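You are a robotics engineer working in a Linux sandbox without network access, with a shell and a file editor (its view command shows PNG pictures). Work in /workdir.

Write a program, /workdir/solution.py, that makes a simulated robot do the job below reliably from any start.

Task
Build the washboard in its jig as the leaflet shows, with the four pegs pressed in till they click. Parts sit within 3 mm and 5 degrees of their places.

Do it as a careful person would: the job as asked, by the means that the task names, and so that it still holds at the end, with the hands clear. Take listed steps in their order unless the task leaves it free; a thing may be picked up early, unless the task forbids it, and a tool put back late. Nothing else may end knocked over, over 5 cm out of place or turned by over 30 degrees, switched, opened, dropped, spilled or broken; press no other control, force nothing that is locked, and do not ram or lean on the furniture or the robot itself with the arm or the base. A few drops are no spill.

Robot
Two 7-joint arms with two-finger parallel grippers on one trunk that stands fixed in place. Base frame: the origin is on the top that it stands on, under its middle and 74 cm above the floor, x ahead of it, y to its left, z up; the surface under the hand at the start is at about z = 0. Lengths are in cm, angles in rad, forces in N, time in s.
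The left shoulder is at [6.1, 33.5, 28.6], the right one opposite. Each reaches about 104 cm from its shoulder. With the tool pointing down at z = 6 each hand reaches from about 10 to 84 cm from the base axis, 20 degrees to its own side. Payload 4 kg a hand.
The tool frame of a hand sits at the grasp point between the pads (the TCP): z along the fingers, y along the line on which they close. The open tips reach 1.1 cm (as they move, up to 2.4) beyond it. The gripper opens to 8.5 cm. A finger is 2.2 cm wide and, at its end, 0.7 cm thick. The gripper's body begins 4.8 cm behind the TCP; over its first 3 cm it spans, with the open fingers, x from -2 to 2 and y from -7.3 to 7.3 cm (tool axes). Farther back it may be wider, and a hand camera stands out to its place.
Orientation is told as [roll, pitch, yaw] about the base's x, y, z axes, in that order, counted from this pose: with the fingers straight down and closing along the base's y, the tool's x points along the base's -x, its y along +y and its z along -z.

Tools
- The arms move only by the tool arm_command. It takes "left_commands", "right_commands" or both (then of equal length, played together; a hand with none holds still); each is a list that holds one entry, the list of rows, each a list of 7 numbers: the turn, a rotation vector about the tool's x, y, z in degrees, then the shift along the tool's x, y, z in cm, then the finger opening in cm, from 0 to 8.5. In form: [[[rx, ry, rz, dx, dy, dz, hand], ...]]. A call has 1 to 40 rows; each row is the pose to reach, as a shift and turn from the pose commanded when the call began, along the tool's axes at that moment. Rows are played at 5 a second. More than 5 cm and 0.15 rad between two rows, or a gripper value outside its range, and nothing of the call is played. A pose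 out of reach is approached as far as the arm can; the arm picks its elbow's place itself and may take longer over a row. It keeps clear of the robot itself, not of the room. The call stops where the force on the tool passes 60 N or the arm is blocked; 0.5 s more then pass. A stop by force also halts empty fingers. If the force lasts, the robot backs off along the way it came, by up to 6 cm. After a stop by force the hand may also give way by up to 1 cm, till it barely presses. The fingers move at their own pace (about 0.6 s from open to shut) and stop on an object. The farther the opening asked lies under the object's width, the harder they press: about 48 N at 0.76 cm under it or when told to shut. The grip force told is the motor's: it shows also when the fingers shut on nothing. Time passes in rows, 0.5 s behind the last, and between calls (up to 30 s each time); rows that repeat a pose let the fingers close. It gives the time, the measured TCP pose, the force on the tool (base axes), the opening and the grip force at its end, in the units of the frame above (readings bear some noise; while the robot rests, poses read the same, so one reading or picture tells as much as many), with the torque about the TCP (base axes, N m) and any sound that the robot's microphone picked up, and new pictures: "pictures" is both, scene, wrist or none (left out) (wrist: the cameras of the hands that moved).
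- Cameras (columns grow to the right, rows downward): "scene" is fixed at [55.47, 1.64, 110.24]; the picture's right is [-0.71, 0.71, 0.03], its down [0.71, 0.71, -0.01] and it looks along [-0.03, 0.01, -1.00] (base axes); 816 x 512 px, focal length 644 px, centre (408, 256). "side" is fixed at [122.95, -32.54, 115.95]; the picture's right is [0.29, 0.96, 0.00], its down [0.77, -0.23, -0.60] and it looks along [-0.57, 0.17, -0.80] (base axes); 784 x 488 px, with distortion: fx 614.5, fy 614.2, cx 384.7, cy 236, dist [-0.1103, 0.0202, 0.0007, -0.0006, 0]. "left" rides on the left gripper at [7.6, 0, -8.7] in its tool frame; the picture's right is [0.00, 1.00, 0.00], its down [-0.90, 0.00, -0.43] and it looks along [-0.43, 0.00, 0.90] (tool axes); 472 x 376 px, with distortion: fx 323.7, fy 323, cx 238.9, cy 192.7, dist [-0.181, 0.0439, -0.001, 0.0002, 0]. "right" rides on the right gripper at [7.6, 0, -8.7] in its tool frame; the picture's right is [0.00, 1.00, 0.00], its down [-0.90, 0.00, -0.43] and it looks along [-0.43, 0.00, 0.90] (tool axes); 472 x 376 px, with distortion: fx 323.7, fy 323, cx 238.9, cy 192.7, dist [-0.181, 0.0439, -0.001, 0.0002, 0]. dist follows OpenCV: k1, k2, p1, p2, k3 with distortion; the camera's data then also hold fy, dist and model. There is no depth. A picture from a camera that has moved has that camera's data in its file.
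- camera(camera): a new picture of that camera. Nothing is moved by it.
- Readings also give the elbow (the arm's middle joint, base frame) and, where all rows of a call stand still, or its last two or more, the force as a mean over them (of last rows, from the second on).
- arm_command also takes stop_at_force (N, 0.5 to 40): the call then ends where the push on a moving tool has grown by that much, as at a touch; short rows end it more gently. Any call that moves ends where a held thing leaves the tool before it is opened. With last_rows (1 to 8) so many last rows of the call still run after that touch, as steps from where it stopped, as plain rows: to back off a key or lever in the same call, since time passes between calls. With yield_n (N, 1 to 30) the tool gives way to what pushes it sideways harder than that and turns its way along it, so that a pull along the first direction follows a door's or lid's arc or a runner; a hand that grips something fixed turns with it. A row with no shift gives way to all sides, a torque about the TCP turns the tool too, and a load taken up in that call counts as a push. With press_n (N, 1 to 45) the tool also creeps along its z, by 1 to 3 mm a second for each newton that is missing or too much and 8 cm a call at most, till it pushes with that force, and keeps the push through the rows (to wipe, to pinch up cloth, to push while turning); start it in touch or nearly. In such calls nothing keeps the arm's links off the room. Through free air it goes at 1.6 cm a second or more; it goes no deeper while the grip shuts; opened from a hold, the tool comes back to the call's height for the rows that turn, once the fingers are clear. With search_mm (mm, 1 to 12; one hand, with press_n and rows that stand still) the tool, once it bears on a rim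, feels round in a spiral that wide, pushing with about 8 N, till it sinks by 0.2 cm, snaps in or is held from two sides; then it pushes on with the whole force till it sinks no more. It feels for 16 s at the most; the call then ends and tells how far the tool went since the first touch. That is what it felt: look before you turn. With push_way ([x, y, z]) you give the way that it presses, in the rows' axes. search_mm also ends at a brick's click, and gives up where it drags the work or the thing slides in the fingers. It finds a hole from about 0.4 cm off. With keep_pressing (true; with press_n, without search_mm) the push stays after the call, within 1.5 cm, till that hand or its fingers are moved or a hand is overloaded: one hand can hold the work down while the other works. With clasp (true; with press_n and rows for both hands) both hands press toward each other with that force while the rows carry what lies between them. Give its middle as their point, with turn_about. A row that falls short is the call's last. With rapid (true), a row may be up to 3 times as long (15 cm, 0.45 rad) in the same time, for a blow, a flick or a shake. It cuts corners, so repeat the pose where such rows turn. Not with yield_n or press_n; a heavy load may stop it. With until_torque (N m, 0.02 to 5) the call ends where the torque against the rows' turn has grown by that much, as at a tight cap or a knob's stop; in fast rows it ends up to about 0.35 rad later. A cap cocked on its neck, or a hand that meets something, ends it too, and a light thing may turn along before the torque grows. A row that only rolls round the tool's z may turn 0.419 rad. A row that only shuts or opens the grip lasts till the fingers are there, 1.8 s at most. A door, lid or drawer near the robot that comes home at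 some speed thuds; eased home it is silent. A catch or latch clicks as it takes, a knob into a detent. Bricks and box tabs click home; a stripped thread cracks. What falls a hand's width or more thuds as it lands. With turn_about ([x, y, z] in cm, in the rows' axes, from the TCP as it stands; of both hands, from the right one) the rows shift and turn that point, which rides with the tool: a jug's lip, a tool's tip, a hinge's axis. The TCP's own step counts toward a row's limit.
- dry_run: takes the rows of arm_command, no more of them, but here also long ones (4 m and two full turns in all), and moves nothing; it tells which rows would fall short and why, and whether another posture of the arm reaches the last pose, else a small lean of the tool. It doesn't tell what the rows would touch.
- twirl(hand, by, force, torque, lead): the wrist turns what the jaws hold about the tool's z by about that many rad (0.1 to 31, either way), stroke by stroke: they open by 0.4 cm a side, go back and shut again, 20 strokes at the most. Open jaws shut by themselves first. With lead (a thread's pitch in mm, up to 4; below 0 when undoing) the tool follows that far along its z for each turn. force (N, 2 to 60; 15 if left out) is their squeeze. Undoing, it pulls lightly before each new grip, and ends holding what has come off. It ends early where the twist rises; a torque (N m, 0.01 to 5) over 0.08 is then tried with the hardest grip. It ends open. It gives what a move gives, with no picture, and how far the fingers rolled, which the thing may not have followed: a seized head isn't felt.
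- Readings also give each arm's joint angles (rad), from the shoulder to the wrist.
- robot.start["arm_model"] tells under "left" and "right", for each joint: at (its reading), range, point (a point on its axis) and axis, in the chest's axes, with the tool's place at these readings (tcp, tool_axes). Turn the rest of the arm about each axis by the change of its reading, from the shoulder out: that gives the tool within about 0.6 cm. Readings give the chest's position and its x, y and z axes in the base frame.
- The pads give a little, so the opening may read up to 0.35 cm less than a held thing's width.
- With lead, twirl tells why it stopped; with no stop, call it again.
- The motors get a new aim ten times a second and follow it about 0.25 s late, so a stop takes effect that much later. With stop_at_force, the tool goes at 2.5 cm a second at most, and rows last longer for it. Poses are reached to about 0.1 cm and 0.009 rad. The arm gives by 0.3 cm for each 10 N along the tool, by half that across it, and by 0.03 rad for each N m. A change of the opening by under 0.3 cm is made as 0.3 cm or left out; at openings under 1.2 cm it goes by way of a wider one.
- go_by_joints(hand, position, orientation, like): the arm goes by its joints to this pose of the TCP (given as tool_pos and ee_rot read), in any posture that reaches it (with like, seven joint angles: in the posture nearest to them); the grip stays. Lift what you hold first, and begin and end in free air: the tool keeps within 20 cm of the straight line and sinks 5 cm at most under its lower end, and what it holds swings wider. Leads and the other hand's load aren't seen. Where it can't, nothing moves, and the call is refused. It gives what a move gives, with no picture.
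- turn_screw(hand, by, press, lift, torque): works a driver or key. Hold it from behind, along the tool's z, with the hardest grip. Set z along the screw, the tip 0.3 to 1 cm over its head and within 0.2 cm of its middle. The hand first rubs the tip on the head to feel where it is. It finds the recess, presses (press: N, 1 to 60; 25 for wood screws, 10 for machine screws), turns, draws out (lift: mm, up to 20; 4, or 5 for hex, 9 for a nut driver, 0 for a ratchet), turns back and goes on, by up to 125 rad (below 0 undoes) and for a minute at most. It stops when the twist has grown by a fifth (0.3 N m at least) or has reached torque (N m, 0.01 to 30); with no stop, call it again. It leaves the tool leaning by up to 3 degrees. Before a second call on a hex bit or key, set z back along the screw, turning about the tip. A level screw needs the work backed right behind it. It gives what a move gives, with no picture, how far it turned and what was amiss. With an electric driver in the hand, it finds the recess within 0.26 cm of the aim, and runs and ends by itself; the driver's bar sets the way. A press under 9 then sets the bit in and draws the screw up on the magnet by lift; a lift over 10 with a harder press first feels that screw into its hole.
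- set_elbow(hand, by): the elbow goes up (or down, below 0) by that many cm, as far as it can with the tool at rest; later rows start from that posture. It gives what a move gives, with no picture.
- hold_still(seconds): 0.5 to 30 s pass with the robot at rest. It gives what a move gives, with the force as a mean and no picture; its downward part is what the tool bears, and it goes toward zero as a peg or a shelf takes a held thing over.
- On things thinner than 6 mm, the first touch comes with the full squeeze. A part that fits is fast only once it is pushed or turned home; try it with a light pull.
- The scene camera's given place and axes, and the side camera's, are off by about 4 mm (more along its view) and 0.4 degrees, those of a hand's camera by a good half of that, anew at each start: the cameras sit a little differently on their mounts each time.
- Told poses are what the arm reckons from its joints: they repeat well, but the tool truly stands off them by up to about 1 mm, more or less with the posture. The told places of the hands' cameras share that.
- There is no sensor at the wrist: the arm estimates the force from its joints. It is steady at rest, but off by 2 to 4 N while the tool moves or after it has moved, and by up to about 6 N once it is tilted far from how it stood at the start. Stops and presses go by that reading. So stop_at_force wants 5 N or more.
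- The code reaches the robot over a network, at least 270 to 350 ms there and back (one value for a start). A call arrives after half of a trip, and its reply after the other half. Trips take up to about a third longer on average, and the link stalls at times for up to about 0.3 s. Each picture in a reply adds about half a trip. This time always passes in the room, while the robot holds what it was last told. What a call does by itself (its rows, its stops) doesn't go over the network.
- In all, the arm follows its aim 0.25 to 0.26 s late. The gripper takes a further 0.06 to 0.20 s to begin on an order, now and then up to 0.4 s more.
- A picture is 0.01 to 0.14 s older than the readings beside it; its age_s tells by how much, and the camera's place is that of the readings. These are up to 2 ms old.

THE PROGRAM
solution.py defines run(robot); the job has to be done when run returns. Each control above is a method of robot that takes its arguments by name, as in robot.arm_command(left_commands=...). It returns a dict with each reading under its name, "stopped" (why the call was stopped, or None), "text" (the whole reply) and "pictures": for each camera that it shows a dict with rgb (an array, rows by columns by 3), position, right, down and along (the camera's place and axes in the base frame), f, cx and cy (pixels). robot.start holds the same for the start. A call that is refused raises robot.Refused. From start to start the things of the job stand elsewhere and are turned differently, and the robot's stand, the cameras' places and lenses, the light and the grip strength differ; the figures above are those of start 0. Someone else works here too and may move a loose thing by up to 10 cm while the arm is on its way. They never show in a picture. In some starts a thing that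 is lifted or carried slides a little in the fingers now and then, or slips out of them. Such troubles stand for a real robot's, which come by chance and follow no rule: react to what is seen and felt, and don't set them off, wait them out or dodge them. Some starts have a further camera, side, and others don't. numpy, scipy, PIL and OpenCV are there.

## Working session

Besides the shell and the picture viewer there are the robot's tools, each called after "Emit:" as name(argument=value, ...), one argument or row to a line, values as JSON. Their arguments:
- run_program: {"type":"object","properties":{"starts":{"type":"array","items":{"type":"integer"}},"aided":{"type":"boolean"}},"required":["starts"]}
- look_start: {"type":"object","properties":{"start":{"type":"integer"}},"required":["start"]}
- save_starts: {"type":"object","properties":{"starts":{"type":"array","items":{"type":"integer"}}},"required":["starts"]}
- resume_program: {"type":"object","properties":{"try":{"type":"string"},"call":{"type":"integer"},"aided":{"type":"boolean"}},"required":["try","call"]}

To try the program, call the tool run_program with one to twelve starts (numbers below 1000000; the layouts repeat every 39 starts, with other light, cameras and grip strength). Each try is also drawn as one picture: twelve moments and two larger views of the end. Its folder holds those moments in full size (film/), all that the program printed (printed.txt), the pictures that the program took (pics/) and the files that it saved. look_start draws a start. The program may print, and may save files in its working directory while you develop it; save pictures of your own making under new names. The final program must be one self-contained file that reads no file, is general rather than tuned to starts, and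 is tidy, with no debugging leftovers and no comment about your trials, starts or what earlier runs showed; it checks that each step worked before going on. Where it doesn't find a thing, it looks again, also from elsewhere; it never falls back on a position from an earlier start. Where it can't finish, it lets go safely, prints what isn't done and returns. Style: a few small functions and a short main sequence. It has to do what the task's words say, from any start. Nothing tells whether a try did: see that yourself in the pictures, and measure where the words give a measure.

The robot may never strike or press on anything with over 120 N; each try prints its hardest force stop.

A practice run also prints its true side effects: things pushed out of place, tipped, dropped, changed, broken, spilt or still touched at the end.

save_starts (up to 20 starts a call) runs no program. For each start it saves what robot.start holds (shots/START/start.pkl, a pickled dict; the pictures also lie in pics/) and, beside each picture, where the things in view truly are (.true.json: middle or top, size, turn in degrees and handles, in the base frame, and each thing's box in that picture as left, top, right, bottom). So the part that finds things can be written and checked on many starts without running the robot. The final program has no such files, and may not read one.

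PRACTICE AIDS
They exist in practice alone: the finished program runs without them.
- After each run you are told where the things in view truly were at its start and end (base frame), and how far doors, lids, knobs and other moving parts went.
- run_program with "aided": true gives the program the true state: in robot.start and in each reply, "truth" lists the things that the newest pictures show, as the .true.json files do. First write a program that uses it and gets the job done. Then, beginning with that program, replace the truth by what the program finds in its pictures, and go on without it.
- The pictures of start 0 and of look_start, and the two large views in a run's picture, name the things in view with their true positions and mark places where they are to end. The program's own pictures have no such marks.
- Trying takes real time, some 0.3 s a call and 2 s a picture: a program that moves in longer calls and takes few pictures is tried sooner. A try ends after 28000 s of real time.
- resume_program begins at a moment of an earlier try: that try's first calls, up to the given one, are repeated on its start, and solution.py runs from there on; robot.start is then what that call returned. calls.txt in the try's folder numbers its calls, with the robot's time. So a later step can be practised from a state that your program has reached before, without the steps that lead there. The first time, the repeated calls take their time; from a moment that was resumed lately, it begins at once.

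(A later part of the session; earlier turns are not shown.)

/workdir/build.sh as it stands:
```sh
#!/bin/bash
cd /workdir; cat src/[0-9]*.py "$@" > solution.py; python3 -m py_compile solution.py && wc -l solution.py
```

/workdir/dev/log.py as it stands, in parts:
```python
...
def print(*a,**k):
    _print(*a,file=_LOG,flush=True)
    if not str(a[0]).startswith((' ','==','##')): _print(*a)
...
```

Emit:
run_program(
  starts=[187,188,189,190,191,192,193,194,195,196,197,198],
)

```text
start 187: the program ran to its end; ended at 1089 s after 599 calls; force stops 0; side effects: none; picture: runs/039_start187/film.png
truly, at the start (base frame, cm): washboard jig middle [40.0, -3.5, 1.0], turned -42.0 degrees; washboard leg middle [55.2, 7.7, 1.8], turned 130.0 degrees; washboard leg middle [50.2, 3.4, 1.8], turned 130.0 degrees; washboard rail middle [74.5, -19.2, 9.4], turned 135.0 degrees; washboard rail middle [69.9, -23.7, 9.4], turned 135.0 degrees; washboard rail middle [65.4, -28.2, 9.4], turned 135.0 degrees; washboard rail middle [60.9, -32.7, 9.4], turned 135.0 degrees; head board middle [23.5, 22.1, 7.3], turned 135.0 degrees; ribbed panel middle [17.7, 16.3, 7.3], turned 135.0 degrees; peg middle [69.6, -14.4, 2.2], turned 135.0 degrees; peg middle [65.1, -18.9, 2.2], turned 135.0 degrees; peg middle [68.4, -34.3, 1.0], turned -161.0 degrees; peg middle [56.1, -27.9, 2.2], turned 135.0 degrees; washboard leaflet middle [27.7, -22.8, 13.3], turned 143.0 degrees; leg board middle [52.7, 5.5, 0.4], turned 130.0 degrees; rail board middle [65.4, -23.7, 1.5], turned 135.0 degrees
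truly, at the end (base frame, cm): washboard jig middle [40.0, -3.5, 1.0], turned -42.0 degrees; washboard leg middle [40.1, -3.5, 17.0], turned -42.0 degrees; washboard leg middle [40.1, -3.5, 2.0], turned -42.0 degrees; washboard rail middle [48.0, -10.4, 9.5], turned -42.0 degrees; washboard rail middle [37.9, -1.4, 9.5], turned 138.0 degrees; washboard rail middle [34.1, 1.9, 9.5], turned 138.0 degrees; washboard rail middle [28.7, 6.6, 9.5], turned 139.0 degrees; head board middle [31.4, 4.3, 9.5], turned -41.0 degrees; ribbed panel middle [43.0, -5.9, 9.5], turned -42.0 degrees; peg middle [37.9, -1.4, 18.0], turned 117.0 degrees; peg middle [28.7, 6.6, 18.0], turned 92.0 degrees; peg middle [48.0, -10.4, 18.0], turned -16.0 degrees; peg middle [34.1, 1.9, 18.0], turned 107.0 degrees; washboard leaflet middle [27.7, -22.8, 13.3], turned 143.0 degrees
the washboard is built

start 188: the program ran to its end; ended at 1847 s after 906 calls; force stops 0; side effects: none; picture: runs/039_start188/film.png
truly, at the start (base frame, cm): washboard jig middle [41.0, 2.0, 1.0], turned 90.0 degrees; washboard leg middle [60.7, 2.7, 1.8], turned 91.0 degrees; washboard leg middle [54.1, 2.6, 1.8], turned 91.0 degrees; washboard rail middle [54.1, -31.2, 9.4], turned 90.0 degrees; washboard rail middle [47.7, -31.2, 9.4], turned 90.0 degrees; washboard rail middle [41.3, -31.2, 9.4], turned 90.0 degrees; washboard rail middle [34.9, -31.2, 9.4], turned 90.0 degrees; head board middle [47.1, 34.3, 7.3], turned 90.0 degrees; ribbed panel middle [38.9, 34.4, 7.3], turned 90.0 degrees; peg middle [54.1, -24.4, 2.2], turned 90.0 degrees; peg middle [47.7, -24.4, 2.2], turned 90.0 degrees; peg middle [31.3, -20.1, 1.0], turned -17.0 degrees; peg middle [34.9, -24.4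, 2.2], turned 90.0 degrees; rail board middle [44.5, -28.0, 1.5], turned 90.0 degrees; leg board middle [57.4, 2.7, 0.4], turned 91.0 degrees; washboard leaflet middle [17.0, -4.2, 13.3], turned 92.0 degrees
truly, at the end (base frame, cm): washboard jig middle [41.0, 2.0, 1.0], turned 90.0 degrees; washboard leg middle [41.1, 2.1, 2.0], turned 90.0 degrees; washboard leg middle [41.1, 2.1, 17.0], turned 90.0 degrees; washboard rail middle [41.1, -13.1, 9.5], turned 90.0 degrees; washboard rail middle [41.1, -5.9, 9.5], turned 90.0 degrees; washboard rail middle [41.1, -0.9, 9.5], turned -90.0 degrees; washboard rail middle [41.1, 12.6, 9.5], turned -90.0 degrees; head board middle [41.2, -9.5, 9.5], turned 90.0 degrees; ribbed panel middle [41.2, 5.8, 9.5], turned 90.0 degrees; peg middle [41.1, -0.9, 18.0], turned -53.0 degrees; peg middle [41.1, -5.9, 18.0], turned -33.0 degrees; peg middle [41.1, 12.5, 18.0], turned 58.0 degrees; peg middle [41.1, -13.1, 18.0], turned -113.0 degrees; panel board middle [42.9, 34.4, 1.6], turned 90.0 degrees; rail board middle [44.4, -28.0, 1.5], turned 90.0 degrees
the leg has moved
the leg slipped out of the hand
the peg slipped out of the hand
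the washboard is built

start 189: the program ran to its end; ended at 1196 s after 640 calls; force stops 0; side effects: none; picture: runs/039_start189/film.png
truly, at the start (base frame, cm): washboard jig middle [46.4, -4.6, 1.0], turned 83.0 degrees; washboard leg middle [64.3, -2.3, 1.8], turned 88.0 degrees; washboard leg middle [57.7, -2.1, 1.8], turned 88.0 degrees; washboard rail middle [59.1, -36.2, 9.4], turned 90.0 degrees; washboard rail middle [52.7, -36.2, 9.4], turned 90.0 degrees; washboard rail middle [46.3, -36.2, 9.4], turned 90.0 degrees; washboard rail middle [39.9, -36.2, 9.4], turned 90.0 degrees; head board middle [52.2, 29.0, 7.3], turned 90.0 degrees; ribbed panel middle [44.0, 29.0, 7.3], turned 90.0 degrees; peg middle [59.1, -29.4, 2.2], turned 90.0 degrees; peg middle [52.7, -29.4, 2.2], turned 90.0 degrees; peg middle [46.5, -26.8, 1.8], turned -116.0 degrees; peg middle [39.9, -29.4, 2.2], turned 90.0 degrees; rail board middle [49.5, -33.0, 1.5], turned 90.0 degrees; washboard leaflet middle [19.8, -1.3, 13.3], turned 79.0 degrees; leg board middle [61.0, -2.2, 0.4], turned 88.0 degrees
truly, at the end (base frame, cm): washboard jig middle [46.4, -4.6, 1.0], turned 83.0 degrees; washboard leg middle [46.3, -4.7, 17.0], turned 83.0 degrees; washboard leg middle [46.3, -4.7, 2.0], turned 83.0 degrees; washboard rail middle [44.6, -19.8, 9.5], turned -97.0 degrees; washboard rail middle [45.4, -12.6, 9.5], turned -97.0 degrees; washboard rail middle [45.9, -7.7, 9.5], turned -97.0 degrees; washboard rail middle [47.5, 5.7, 9.5], turned -97.0 degrees; head board middle [44.9, -16.2, 9.5], turned -97.0 degrees; ribbed panel middle [46.7, -1.0, 9.5], turned 83.0 degrees; peg middle [45.9, -7.7, 18.0], turned 22.0 degrees; peg middle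 [44.6, -19.8, 18.0], turned 1.0 degrees; peg middle [47.5, 5.7, 18.0], turned 60.0 degrees; peg middle [45.4, -12.6, 18.0], turned 29.0 degrees; rail board middle [49.2, -32.9, 1.5], turned 91.0 degrees; panel board middle [48.0, 29.0, 1.6], turned 90.0 degrees
the washboard is built

start 190: the program ran to its end; ended at 1239 s after 672 calls; force stops 0; side effects: none; picture: runs/039_start190/film.png
truly, at the start (base frame, cm): washboard jig middle [41.7, -5.0, 1.0], turned 135.0 degrees; washboard leg middle [55.8, 8.5, 1.8], turned 131.0 degrees; washboard leg middle [48.6, 6.3, 1.8], turned -41.0 degrees; washboard rail middle [74.5, -19.2, 9.4], turned 135.0 degrees; washboard rail middle [69.9, -23.7, 9.4], turned 135.0 degrees; washboard rail middle [65.4, -28.2, 9.4], turned 135.0 degrees; washboard rail middle [60.9, -32.7, 9.4], turned 135.0 degrees; head board middle [23.5, 22.1, 7.3], turned 135.0 degrees; ribbed panel middle [17.7, 16.3, 7.3], turned 135.0 degrees; peg middle [69.6, -14.4, 2.2], turned 135.0 degrees; peg middle [67.6, -10.3, 1.0], turned -49.0 degrees; peg middle [62.3, -37.9, 1.0], turned -102.0 degrees; peg middle [56.1, -27.9, 2.2], turned 135.0 degrees; washboard leaflet middle [21.3, -17.5, 13.3], turned 138.0 degrees; rail board middle [65.4, -23.7, 1.5], turned 135.0 degrees; leg board middle [53.3, 6.4, 0.4], turned 131.0 degrees
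truly, at the end (base frame, cm): washboard jig middle [41.7, -5.0, 1.0], turned 135.0 degrees; washboard leg middle [41.8, -5.0, 2.0], turned 135.0 degrees; washboard leg middle [41.8, -5.0, 17.0], turned 135.0 degrees; washboard rail middle [34.4, 2.4, 9.5], turned 135.0 degrees; washboard rail middle [43.9, -7.2, 9.5], turned -45.0 degrees; washboard rail middle [47.4, -10.7, 9.5], turned 135.0 degrees; washboard rail middle [52.6, -15.8, 9.5], turned 135.0 degrees; head board middle [50.0, -13.3, 9.5], turned 135.0 degrees; ribbed panel middle [39.1, -2.5, 9.5], turned 135.0 degrees; peg middle [52.6, -15.8, 18.0], turned -68.0 degrees; peg middle [43.9, -7.2, 18.0], turned 12.0 degrees; peg middle [34.4, 2.4, 18.0], turned 150.0 degrees; peg middle [47.4, -10.7, 18.0], turned 124.0 degrees; washboard leaflet middle [21.3, -17.5, 13.3], turned 138.0 degrees
the peg has moved
the washboard is built

start 191: the program ran to its end; ended at 1152 s after 649 calls; force stops 0; side effects: none; picture: runs/039_start191/film.png
truly, at the start (base frame, cm): washboard jig middle [41.7, -5.0, 1.0], turned 135.0 degrees; washboard leg middle [52.8, 8.6, 1.8], turned 141.0 degrees; washboard leg middle [48.7, 3.5, 1.8], turned 141.0 degrees; washboard rail middle [74.5, -19.2, 9.4], turned 135.0 degrees; washboard rail middle [69.9, -23.7, 9.4], turned 135.0 degrees; washboard rail middle [65.4, -28.2, 9.4], turned 135.0 degrees; washboard rail middle [60.9, -32.7, 9.4], turned 135.0 degrees; head board middle [23.7, 21.4, 7.3], turned 132.0 degrees; ribbed panel middle [17.6, 15.9, 7.3], turned 132.0 degrees; peg middle [69.6, -14.4, 2.2], turned 135.0 degrees; peg middle [63.3, -15.6, 1.0], turned 96.0 degrees; peg middle [68.4, -32.7, 1.0], turned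 22.0 degrees; peg middle [56.1, -27.9, 2.2], turned 135.0 degrees; leg board middle [50.8, 6.0, 0.4], turned 141.0 degrees; rail board middle [65.4, -23.7, 1.5], turned 135.0 degrees; washboard leaflet middle [22.5, -18.5, 13.3], turned 134.0 degrees
truly, at the end (base frame, cm): washboard jig middle [41.7, -5.0, 1.0], turned 135.0 degrees; washboard leg middle [41.8, -5.0, 2.0], turned 135.0 degrees; washboard leg middle [41.9, -5.0, 17.0], turned 135.0 degrees; washboard rail middle [34.5, 2.5, 9.5], turned 135.0 degrees; washboard rail middle [44.0, -7.1, 9.5], turned -45.0 degrees; washboard rail middle [47.5, -10.6, 9.5], turned 135.0 degrees; washboard rail middle [52.6, -15.7, 9.5], turned 135.0 degrees; head board middle [50.1, -13.2, 9.5], turned 135.0 degrees; ribbed panel middle [39.3, -2.3, 9.5], turned 135.0 degrees; peg middle [34.5, 2.5, 18.0], turned -15.0 degrees; peg middle [44.0, -7.1, 18.0], turned 55.0 degrees; peg middle [52.6, -15.7, 18.0], turned -91.0 degrees; peg middle [47.5, -10.6, 18.0], turned -21.0 degrees; washboard leaflet middle [22.5, -18.5, 13.3], turned 134.0 degrees
the washboard is built

start 192: the program ran to its end; ended at 1258 s after 687 calls; force stops 0; side effects: none; picture: runs/039_start192/film.png
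truly, at the start (base frame, cm): washboard jig middle [46.0, -3.0, 1.0], turned 90.0 degrees; washboard leg middle [66.4, 4.5, 1.8], turned 85.0 degrees; washboard leg middle [57.4, -3.4, 1.8], turned 89.0 degrees; washboard rail middle [58.9, -34.6, 9.4], turned 92.0 degrees; washboard rail middle [52.5, -34.8, 9.4], turned 92.0 degrees; washboard rail middle [46.1, -35.0, 9.4], turned 92.0 degrees; washboard rail middle [39.7, -35.3, 9.4], turned 92.0 degrees; head board middle [52.2, 29.0, 7.3], turned 90.0 degrees; ribbed panel middle [44.0, 29.0, 7.3], turned 90.0 degrees; peg middle [56.4, -30.8, 1.8], turned 166.0 degrees; peg middle [61.0, -30.7, 1.8], turned 157.0 degrees; peg middle [35.8, -29.7, 1.0], turned 8.0 degrees; peg middle [39.5, -28.5, 2.2], turned 92.0 degrees; rail board middle [49.2, -31.7, 1.5], turned 92.0 degrees; washboard leaflet middle [19.8, -3.0, 13.3], turned 96.0 degrees; leg board middle [60.7, -3.4, 0.4], turned 89.0 degrees
truly, at the end (base frame, cm): washboard jig middle [46.0, -3.0, 1.0], turned 90.0 degrees; washboard leg middle [46.0, -2.9, 17.0], turned 90.0 degrees; washboard leg middle [46.0, -2.9, 2.0], turned 90.0 degrees; washboard rail middle [46.1, -10.9, 9.5], turned -90.0 degrees; washboard rail middle [46.1, -18.1, 9.5], turned -90.0 degrees; washboard rail middle [46.1, -5.9, 9.5], turned -90.0 degrees; washboard rail middle [46.0, 7.6, 9.5], turned -90.0 degrees; head board middle [46.2, -14.4, 9.5], turned 90.0 degrees; ribbed panel middle [46.0, 0.9, 9.5], turned -90.0 degrees; peg middle [46.0, 7.7, 18.0], turned -177.0 degrees; peg middle [46.1, -5.9, 18.0], turned 169.0 degrees; peg middle [46.1, -10.9, 18.0], turned 149.0 degrees; peg middle [46.1, -18.1, 18.0], turned -80.0 degrees; rail board middle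 [49.2, -31.7, 1.5], turned 92.0 degrees; panel board middle [48.0, 29.0, 1.6], turned 90.0 degrees
the washboard is built

start 193: the program ran to its end; ended at 1169 s after 627 calls; force stops 0; side effects: none; picture: runs/039_start193/film.png
truly, at the start (base frame, cm): washboard jig middle [46.0, -3.0, 1.0], turned 90.0 degrees; washboard leg middle [65.6, 10.3, 1.8], turned 83.0 degrees; washboard leg middle [59.2, -1.3, 1.8], turned 87.0 degrees; washboard rail middle [59.1, -36.2, 9.4], turned 90.0 degrees; washboard rail middle [52.7, -36.2, 9.4], turned 90.0 degrees; washboard rail middle [46.3, -36.2, 9.4], turned 90.0 degrees; washboard rail middle [39.9, -36.2, 9.4], turned 90.0 degrees; head board middle [52.2, 29.0, 7.3], turned 90.0 degrees; ribbed panel middle [44.0, 29.0, 7.3], turned 90.0 degrees; peg middle [59.1, -29.4, 2.2], turned 90.0 degrees; peg middle [54.8, -20.3, 1.0], turned -87.0 degrees; peg middle [46.3, -29.4, 2.2], turned 90.0 degrees; peg middle [39.9, -29.4, 2.2], turned 90.0 degrees; rail board middle [49.5, -33.0, 1.5], turned 90.0 degrees; washboard leaflet middle [23.0, 4.9, 13.3], turned 84.0 degrees; leg board middle [62.5, -1.5, 0.4], turned 87.0 degrees
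truly, at the end (base frame, cm): washboard jig middle [46.0, -3.0, 1.0], turned 90.0 degrees; washboard leg middle [45.9, -3.0, 2.0], turned 90.0 degrees; washboard leg middle [46.0, -3.0, 17.0], turned 90.0 degrees; washboard rail middle [46.0, -11.0, 9.5], turned -90.0 degrees; washboard rail middle [45.9, -18.2, 9.5], turned -90.0 degrees; washboard rail middle [46.0, -6.0, 9.5], turned -90.0 degrees; washboard rail middle [46.0, 7.5, 9.5], turned -91.0 degrees; head board middle [46.0, -14.5, 9.5], turned -90.0 degrees; ribbed panel middle [46.0, 0.8, 9.5], turned 90.0 degrees; peg middle [46.0, -6.0, 18.0], turned -118.0 degrees; peg middle [46.0, 7.5, 18.0], turned -110.0 degrees; peg middle [45.9, -18.2, 18.0], turned 10.0 degrees; peg middle [46.0, -11.0, 18.0], turned -39.0 degrees; rail board middle [49.4, -33.0, 1.5], turned 90.0 degrees; panel board middle [48.0, 29.0, 1.6], turned 90.0 degrees
the washboard is built

start 194: the program ran to its end; ended at 1158 s after 629 calls; force stops 0; side effects: none; picture: runs/039_start194/film.png
truly, at the start (base frame, cm): washboard jig middle [46.0, -3.0, 1.0], turned 90.0 degrees; washboard leg middle [65.8, -2.8, 1.8], turned 95.0 degrees; washboard leg middle [59.3, -3.4, 1.8], turned 95.0 degrees; washboard rail middle [59.1, -36.2, 9.4], turned 90.0 degrees; washboard rail middle [52.7, -36.2, 9.4], turned 90.0 degrees; washboard rail middle [46.3, -36.2, 9.4], turned 90.0 degrees; washboard rail middle [39.9, -36.2, 9.4], turned 90.0 degrees; head board middle [52.2, 29.0, 7.3], turned 90.0 degrees; ribbed panel middle [44.0, 29.0, 7.3], turned 90.0 degrees; peg middle [59.1, -29.4, 2.2], turned 90.0 degrees; peg middle [52.7, -29.4, 2.2], turned 90.0 degrees; peg middle [48.2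, -23.2, 0.9], turned 80.0 degrees; peg middle [39.9, -29.4, 2.2], turned 90.0 degrees; washboard leaflet middle [21.5, -4.9, 13.3], turned 79.0 degrees; rail board middle [49.5, -33.0, 1.5], turned 90.0 degrees; leg board middle [62.5, -3.1, 0.4], turned 95.0 degrees
truly, at the end (base frame, cm): washboard jig middle [46.0, -3.0, 1.0], turned 90.0 degrees; washboard leg middle [45.9, -3.0, 17.0], turned 90.0 degrees; washboard leg middle [46.0, -3.0, 2.0], turned 90.0 degrees; washboard rail middle [45.9, -10.9, 9.5], turned -90.0 degrees; washboard rail middle [45.9, -18.2, 9.5], turned 90.0 degrees; washboard rail middle [46.0, -5.9, 9.5], turned -90.0 degrees; washboard rail middle [46.0, 7.6, 9.5], turned -90.0 degrees; head board middle [46.0, -14.5, 9.5], turned 90.0 degrees; ribbed panel middle [46.0, 0.9, 9.5], turned 90.0 degrees; peg middle [46.0, -5.9, 18.0], turned -63.0 degrees; peg middle [45.9, -18.2, 18.0], turned -106.0 degrees; peg middle [46.0, 7.6, 18.0], turned 97.0 degrees; peg middle [45.9, -10.9, 18.0], turned -99.0 degrees; rail board middle [49.5, -33.0, 1.5], turned 90.0 degrees; panel board middle [48.0, 29.0, 1.6], turned 90.0 degrees
the washboard is built

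start 195: the program ran to its end; ended at 1341 s after 706 calls; force stops 0; side effects: none; picture: runs/039_start195/film.png
truly, at the start (base frame, cm): washboard jig middle [41.7, -4.9, 1.0], turned 135.0 degrees; washboard leg middle [53.8, 9.5, 1.8], turned 131.0 degrees; washboard leg middle [48.8, 5.2, 1.8], turned 131.0 degrees; washboard rail middle [74.5, -19.2, 9.4], turned 135.0 degrees; washboard rail middle [69.9, -23.7, 9.4], turned 135.0 degrees; washboard rail middle [65.4, -28.2, 9.4], turned 135.0 degrees; washboard rail middle [60.9, -32.7, 9.4], turned 135.0 degrees; head board middle [23.5, 22.6, 7.3], turned 141.0 degrees; ribbed panel middle [18.3, 16.2, 7.3], turned 141.0 degrees; peg middle [69.9, -18.6, 1.8], turned -152.0 degrees; peg middle [65.1, -18.9, 2.2], turned 135.0 degrees; peg middle [69.3, -31.4, 1.0], turned 0.0 degrees; peg middle [56.1, -27.9, 2.2], turned 135.0 degrees; washboard leaflet middle [27.7, -22.8, 13.3], turned 131.0 degrees; pen pot middle [44.5, -72.8, 4.9], turned 155.0 degrees; leg board middle [51.3, 7.3, 0.4], turned 131.0 degrees
truly, at the end (base frame, cm): washboard jig middle [41.7, -4.9, 1.0], turned 135.0 degrees; washboard leg middle [41.8, -5.0, 2.0], turned 135.0 degrees; washboard leg middle [41.8, -5.0, 17.0], turned 135.0 degrees; washboard rail middle [34.4, 2.4, 9.5], turned 135.0 degrees; washboard rail middle [43.9, -7.2, 9.5], turned 135.0 degrees; washboard rail middle [52.6, -15.7, 9.5], turned -45.0 degrees; washboard rail middle [47.5, -10.7, 9.5], turned -45.0 degrees; head board middle [50.0, -13.2, 9.5], turned 135.0 degrees; ribbed panel middle [39.2, -2.5, 9.5], turned 135.0 degrees; peg middle [34.4, 2.4, 18.0], turned 126.0 degrees; peg middle [52.6, -15.7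, 18.0], turned 38.0 degrees; peg middle [43.9, -7.2, 18.0], turned 28.0 degrees; peg middle [47.5, -10.7, 18.0], turned -101.0 degrees; washboard leaflet middle [27.7, -22.8, 13.3], turned 131.0 degrees
the fingers missed the peg
the washboard is built

start 196: the program ran to its end; ended at 1447 s after 746 calls; force stops 0; side effects: none; picture: runs/039_start196/film.png
truly, at the start (base frame, cm): washboard jig middle [46.0, -3.0, 1.0], turned 90.0 degrees; washboard leg middle [63.1, -2.3, 1.8], turned 85.0 degrees; washboard leg middle [56.6, -1.7, 1.8], turned 85.0 degrees; washboard rail middle [59.1, -36.2, 9.4], turned 90.0 degrees; washboard rail middle [52.7, -36.2, 9.4], turned 90.0 degrees; washboard rail middle [46.3, -36.2, 9.4], turned 90.0 degrees; washboard rail middle [39.9, -36.2, 9.4], turned 90.0 degrees; head board middle [52.2, 29.0, 7.3], turned 90.0 degrees; ribbed panel middle [44.0, 29.0, 7.3], turned 90.0 degrees; peg middle [59.1, -29.4, 2.2], turned 90.0 degrees; peg middle [52.7, -29.4, 2.2], turned 90.0 degrees; peg middle [36.4, -24.3, 1.0], turned 45.0 degrees; peg middle [39.9, -29.4, 2.2], turned 90.0 degrees; washboard leaflet middle [20.2, 1.7, 13.3], turned 97.0 degrees; rail board middle [49.5, -33.0, 1.5], turned 90.0 degrees; leg board middle [59.8, -2.0, 0.4], turned 85.0 degrees
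truly, at the end (base frame, cm): washboard jig middle [46.0, -3.0, 1.0], turned 90.0 degrees; washboard leg middle [46.1, -2.9, 17.0], turned 90.0 degrees; washboard leg middle [46.1, -2.9, 2.0], turned 90.0 degrees; washboard rail middle [46.1, -10.9, 9.5], turned -90.0 degrees; washboard rail middle [46.0, -18.1, 9.5], turned -90.0 degrees; washboard rail middle [46.1, -5.9, 9.5], turned 90.0 degrees; washboard rail middle [46.1, 7.6, 9.5], turned -90.0 degrees; head board middle [46.1, -14.5, 9.5], turned -90.0 degrees; ribbed panel middle [46.2, 0.8, 9.5], turned 90.0 degrees; peg middle [46.1, -5.9, 18.0], turned -79.0 degrees; peg middle [46.0, -18.1, 18.0], turned -79.0 degrees; peg middle [46.1, 7.6, 18.0], turned -110.0 degrees; peg middle [46.1, -10.9, 18.0], turned -40.0 degrees; rail board middle [49.6, -33.0, 1.5], turned 90.0 degrees; panel board middle [48.0, 29.0, 1.6], turned 90.0 degrees
the rail did not come up with the hand
the peg has moved
the washboard is built

start 197: the program ran to its end; ended at 1240 s after 668 calls; force stops 0; side effects: none; picture: runs/039_start197/film.png
truly, at the start (base frame, cm): washboard jig middle [46.0, -3.0, 1.0], turned 90.0 degrees; washboard leg middle [66.2, -5.3, 1.8], turned -92.0 degrees; washboard leg middle [58.5, -1.3, 1.8], turned 93.0 degrees; washboard rail middle [59.1, -36.2, 9.4], turned 90.0 degrees; washboard rail middle [52.7, -36.2, 9.4], turned 90.0 degrees; washboard rail middle [46.3, -36.2, 9.4], turned 90.0 degrees; washboard rail middle [39.9, -36.2, 9.4], turned 90.0 degrees; head board middle [52.6, 29.4, 7.3], turned 87.0 degrees; ribbed panel middle [44.4, 29.8, 7.3], turned 87.0 degrees; peg middle [60.0, -31.7, 1.7], turned -130.0 degrees; peg middle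 [52.7, -29.4, 2.2], turned 90.0 degrees; peg middle [37.3, -23.5, 1.0], turned -27.0 degrees; peg middle [39.9, -29.4, 2.2], turned 90.0 degrees; rail board middle [49.5, -33.0, 1.5], turned 90.0 degrees; washboard leaflet middle [20.6, 1.0, 13.3], turned 97.0 degrees; leg board middle [61.7, -1.1, 0.4], turned 93.0 degrees
truly, at the end (base frame, cm): washboard jig middle [46.0, -3.0, 1.0], turned 90.0 degrees; washboard leg middle [45.9, -2.9, 17.0], turned 90.0 degrees; washboard leg middle [45.9, -2.9, 2.0], turned 90.0 degrees; washboard rail middle [46.0, -18.1, 9.5], turned -90.0 degrees; washboard rail middle [45.9, -10.9, 9.5], turned -90.0 degrees; washboard rail middle [46.0, -5.9, 9.5], turned -90.0 degrees; washboard rail middle [45.9, 7.5, 9.5], turned -90.0 degrees; head board middle [46.0, -14.4, 9.5], turned -90.0 degrees; ribbed panel middle [46.0, 0.8, 9.5], turned -90.0 degrees; peg middle [46.0, -5.9, 18.0], turned 158.0 degrees; peg middle [46.0, -18.1, 18.0], turned -98.0 degrees; peg middle [45.9, 7.5, 18.0], turned 92.0 degrees; peg middle [45.9, -10.9, 18.0], turned -101.0 degrees; rail board middle [49.5, -33.0, 1.5], turned 90.0 degrees; panel board middle [48.4, 29.6, 1.6], turned 87.0 degrees
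the washboard is built

start 198: the program ran to its end; ended at 1384 s after 709 calls; force stops 0; side effects: none; picture: runs/039_start198/film.png
truly, at the start (base frame, cm): washboard jig middle [41.0, 2.0, 1.0], turned 90.0 degrees; washboard leg middle [60.3, 5.4, 1.8], turned -83.0 degrees; washboard leg middle [52.8, 0.8, 1.8], turned 94.0 degrees; washboard rail middle [54.1, -31.2, 9.4], turned 90.0 degrees; washboard rail middle [47.7, -31.2, 9.4], turned 90.0 degrees; washboard rail middle [41.3, -31.2, 9.4], turned 90.0 degrees; washboard rail middle [34.9, -31.2, 9.4], turned 90.0 degrees; head board middle [47.0, 34.4, 7.3], turned 88.0 degrees; ribbed panel middle [38.8, 34.6, 7.3], turned 88.0 degrees; peg middle [52.4, -27.4, 1.8], turned -173.0 degrees; peg middle [48.5, -36.0, 1.0], turned 117.0 degrees; peg middle [31.8, -19.9, 1.0], turned -2.0 degrees; peg middle [34.9, -24.4, 2.2], turned 90.0 degrees; rail board middle [44.5, -28.0, 1.5], turned 90.0 degrees; leg board middle [56.1, 1.0, 0.4], turned 94.0 degrees; washboard leaflet middle [15.9, -3.7, 13.3], turned 89.0 degrees
truly, at the end (base frame, cm): washboard jig middle [41.0, 2.0, 1.0], turned 90.0 degrees; washboard leg middle [41.0, 1.9, 17.0], turned 90.0 degrees; washboard leg middle [41.0, 1.9, 2.0], turned 90.0 degrees; washboard rail middle [40.9, -13.3, 9.5], turned 90.0 degrees; washboard rail middle [41.0, -6.1, 9.5], turned 90.0 degrees; washboard rail middle [41.0, -1.1, 9.5], turned -90.0 degrees; washboard rail middle [41.0, 12.5, 9.5], turned -90.0 degrees; head board middle [40.9, -9.7, 9.5], turned 90.0 degrees; ribbed panel middle [41.0, 5.7, 9.5], turned -90.0 degrees; peg middle [41.0, 12.5, 18.0], turned -83.0 degrees; peg middle [41.0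, -6.1, 18.0], turned 50.0 degrees; peg middle [41.0, -1.1, 18.0], turned 92.0 degrees; peg middle [40.9, -13.3, 18.0], turned -136.0 degrees; panel board middle [42.8, 34.5, 1.6], turned 88.0 degrees; rail board middle [44.6, -28.1, 1.5], turned 90.0 degrees
the washboard is built
```

```bash
cd /workdir; ./build.sh; python3 - <<'EOF'
import re,glob,numpy as np
for d in sorted(glob.glob('runs/039_start*')):
    L=open(d+'/log.txt').read()
    F=[np.linalg.norm(eval(m)) for m in re.findall(r' F(\[[^\]]*\])',L)]
    snaps=len([l for l in L.split('\n') if 'press_n' in l and 'snap' in l])
    other=set(re.findall(r'heard[^|\n]*',L))
    print(d[5:],'snaps',snaps,'maxF %.0f'%max(F),other,'blocked' in L)
EOF
grep -B8 "did not come up" runs/039_start196/log.txt | cut -c1-200; grep -B7 "fingers missed" runs/039_start195/log.txt | cut -c1-200
```

```text
1940 solution.py
039_start187 snaps 4 maxF 32 {'heard: snap'} False
039_start188 snaps 4 maxF 21 {'heard: thud ', 'heard: snap'} False
039_start189 snaps 4 maxF 33 {'heard: snap'} False
039_start190 snaps 4 maxF 31 {'heard: snap'} False
039_start191 snaps 4 maxF 21 {'heard: snap'} False
039_start192 snaps 4 maxF 20 {'heard: snap'} False
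039_start193 snaps 4 maxF 21 {'heard: snap'} False
039_start194 snaps 4 maxF 34 {'heard: snap'} False
039_start195 snaps 4 maxF 32 {'heard: snap'} False
039_start196 snaps 4 maxF 21 {'heard: snap'} False
039_start197 snaps 4 maxF 32 {'heard: snap'} False
039_start198 snaps 4 maxF 21 {'heard: snap'} False
  t321 r n18 [46.32 -36.26 14.53 | lean 0.0 0.0 yaw 90.0] err[0.00 0.00 -0.00|-0.1 0.0 -0.2] F[1.1, -0.3, -0.2] T[0.02, 0.26, 0.04] gap 3.60/0 q3=0.3 q7=-1.3 {'stop_at_force': 10} 
  t323 r n3 [46.32 -36.26 14.53 | lean 0.0 -0.1 yaw 90.0] err[0.00 0.00 -0.00|0.0 0.0 -0.2] F[1.6, 0.0, -0.1] T[-0.01, 0.34, -0.01] gap 2.39/46 q3=0.3 q7=-1.3  
    fit#33 rail INHAND  views [53] sup 0.68 -> [46.30 -36.18 9.38 | 0.0 -0.1 90.0] delta [0.13 -0.00 0.00 | 0.1 -0.0 0.0]
  t326 r n8 [46.32 -36.23 18.59 | lean 0.0 0.0 yaw 90.0] err[-0.03 0.00 -0.06|-0.1 0.0 -0.2] F[1.8, -1.2, -1.4] T[0.34, 0.26, -0.14] gap 2.39/47 q3=0.3 q7=-1.4 {'stop_at_force': 30} 
    fit#34 rail INHAND  views [54] sup 0.91 -> [46.32 -36.16 11.69 | 0.2 0.2 90.1] delta [0.01 0.01 -1.73 | 0.3 0.1 0.0]
  t330 r n14 [46.32 -36.22 16.30 | lean -0.0 0.1 yaw 90.0] err[-0.04 -0.00 -1.77|-0.2 0.0 -0.2] F[0.9, -0.4, -0.4] T[0.29, 0.38, 0.0] gap 2.39/47 q3=0.3 q7=-1.3 {'stop_at_force': 8} stopped in row 11 
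  t332 r n3 [46.33 -36.22 16.30 | lean -0.0 0.1 yaw 90.0] err[0.00 -0.01 -0.00|0.0 -0.0 0.0] F[1.3, -0.5, -1.0] T[0.29, 0.31, 0.0] gap 3.60/0 q3=0.3 q7=-1.3  
  t333 r n4 [46.25 -36.26 22.32 | lean 0.0 -0.2 yaw 90.0] err[0.04 0.07 -0.02|0.3 -0.0 -0.0] F[1.2, -1.8, -0.8] T[0.47, 0.24, -0.14] gap 3.60/0 q3=0.3 q7=-1.4  
the rail did not come up with the hand
    fit#126 peg AT [ 69.77 -19.44   1.7 ] axis [-0.91 -0.41 -0.  ] views [179, 180, 181] sup 0.74 -> [69.95 -19.10 1.72 | 113.8 24.6 -113.8] delta [0.18 0.33 0.02 | 113.8 24.6 -113.8]
    PICK peg right slant 90 w2.2 [69.95 -19.10 1.72 | 113.8 24.6 -113.8] [69.00 -18.95 3.70 | lean -13.7 -6.2 yaw -155.6]
  t1087 r n3 [67.00 -23.62 8.32 | lean 0.1 0.1 yaw 150.1] err[-0.03 -0.02 0.02|-0.0 -0.1 -0.1] F[1.6, -0.3, -0.7] T[-0.15, 0.15, -0.07] gap 2.21/0 q3=0.0 q7=-0.7  
  t1090 r n13 [68.93 -18.90 6.72 | lean -13.6 -6.3 yaw -155.6] err[-0.05 -0.07 -0.04|-0.0 0.1 0.1] F[0.4, -1.1, 0.1] T[0.03, 0.17, -0.24] gap 2.21/0 q3=-0.0 q7=-0.1  
    fit#127 peg  views [182] sup 0.77 -> [69.96 -19.17 1.72 | 113.7 24.7 -113.7] delta [0.01 -0.07 0.00 | 0.0 -0.0 0.1]
  t1093 r n8 [69.04 -18.94 4.17 | lean -13.8 -6.4 yaw -155.8] err[0.06 0.06 -0.47|-0.2 0.1 0.3] F[-3.9, 0.6, 6.9] T[-0.24, 0.22, -0.05] gap 2.23/0 q3=-0.0 q7=-0.1 {'stop_at_force': 10} 
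  t1095 r n3 [69.38 -18.92 4.88 | lean -13.6 -7.0 yaw -155.9] err[0.38 0.36 -1.13|-0.3 0.7 0.5] F[1.8, -0.3, 0.8] T[-0.09, 0.33, -0.07] gap 0.00/32 q3=-0.0 q7=-0.1  stopped in row 2 (right hand): the 
the fingers missed the peg
```

```bash
cd /workdir && ./build.sh && cmp solution.py sol_edge.py && wc -l solution.py && awk 'length>120' solution.py | wc -l && python -m pyflakes solution.py; grep -n "open(\|imwrite\|pickle\|np.load\|np.save\|truth" solution.py | head
```

```text
1940 solution.py
1940 solution.py
0
python3.13: No module named pyflakes
```

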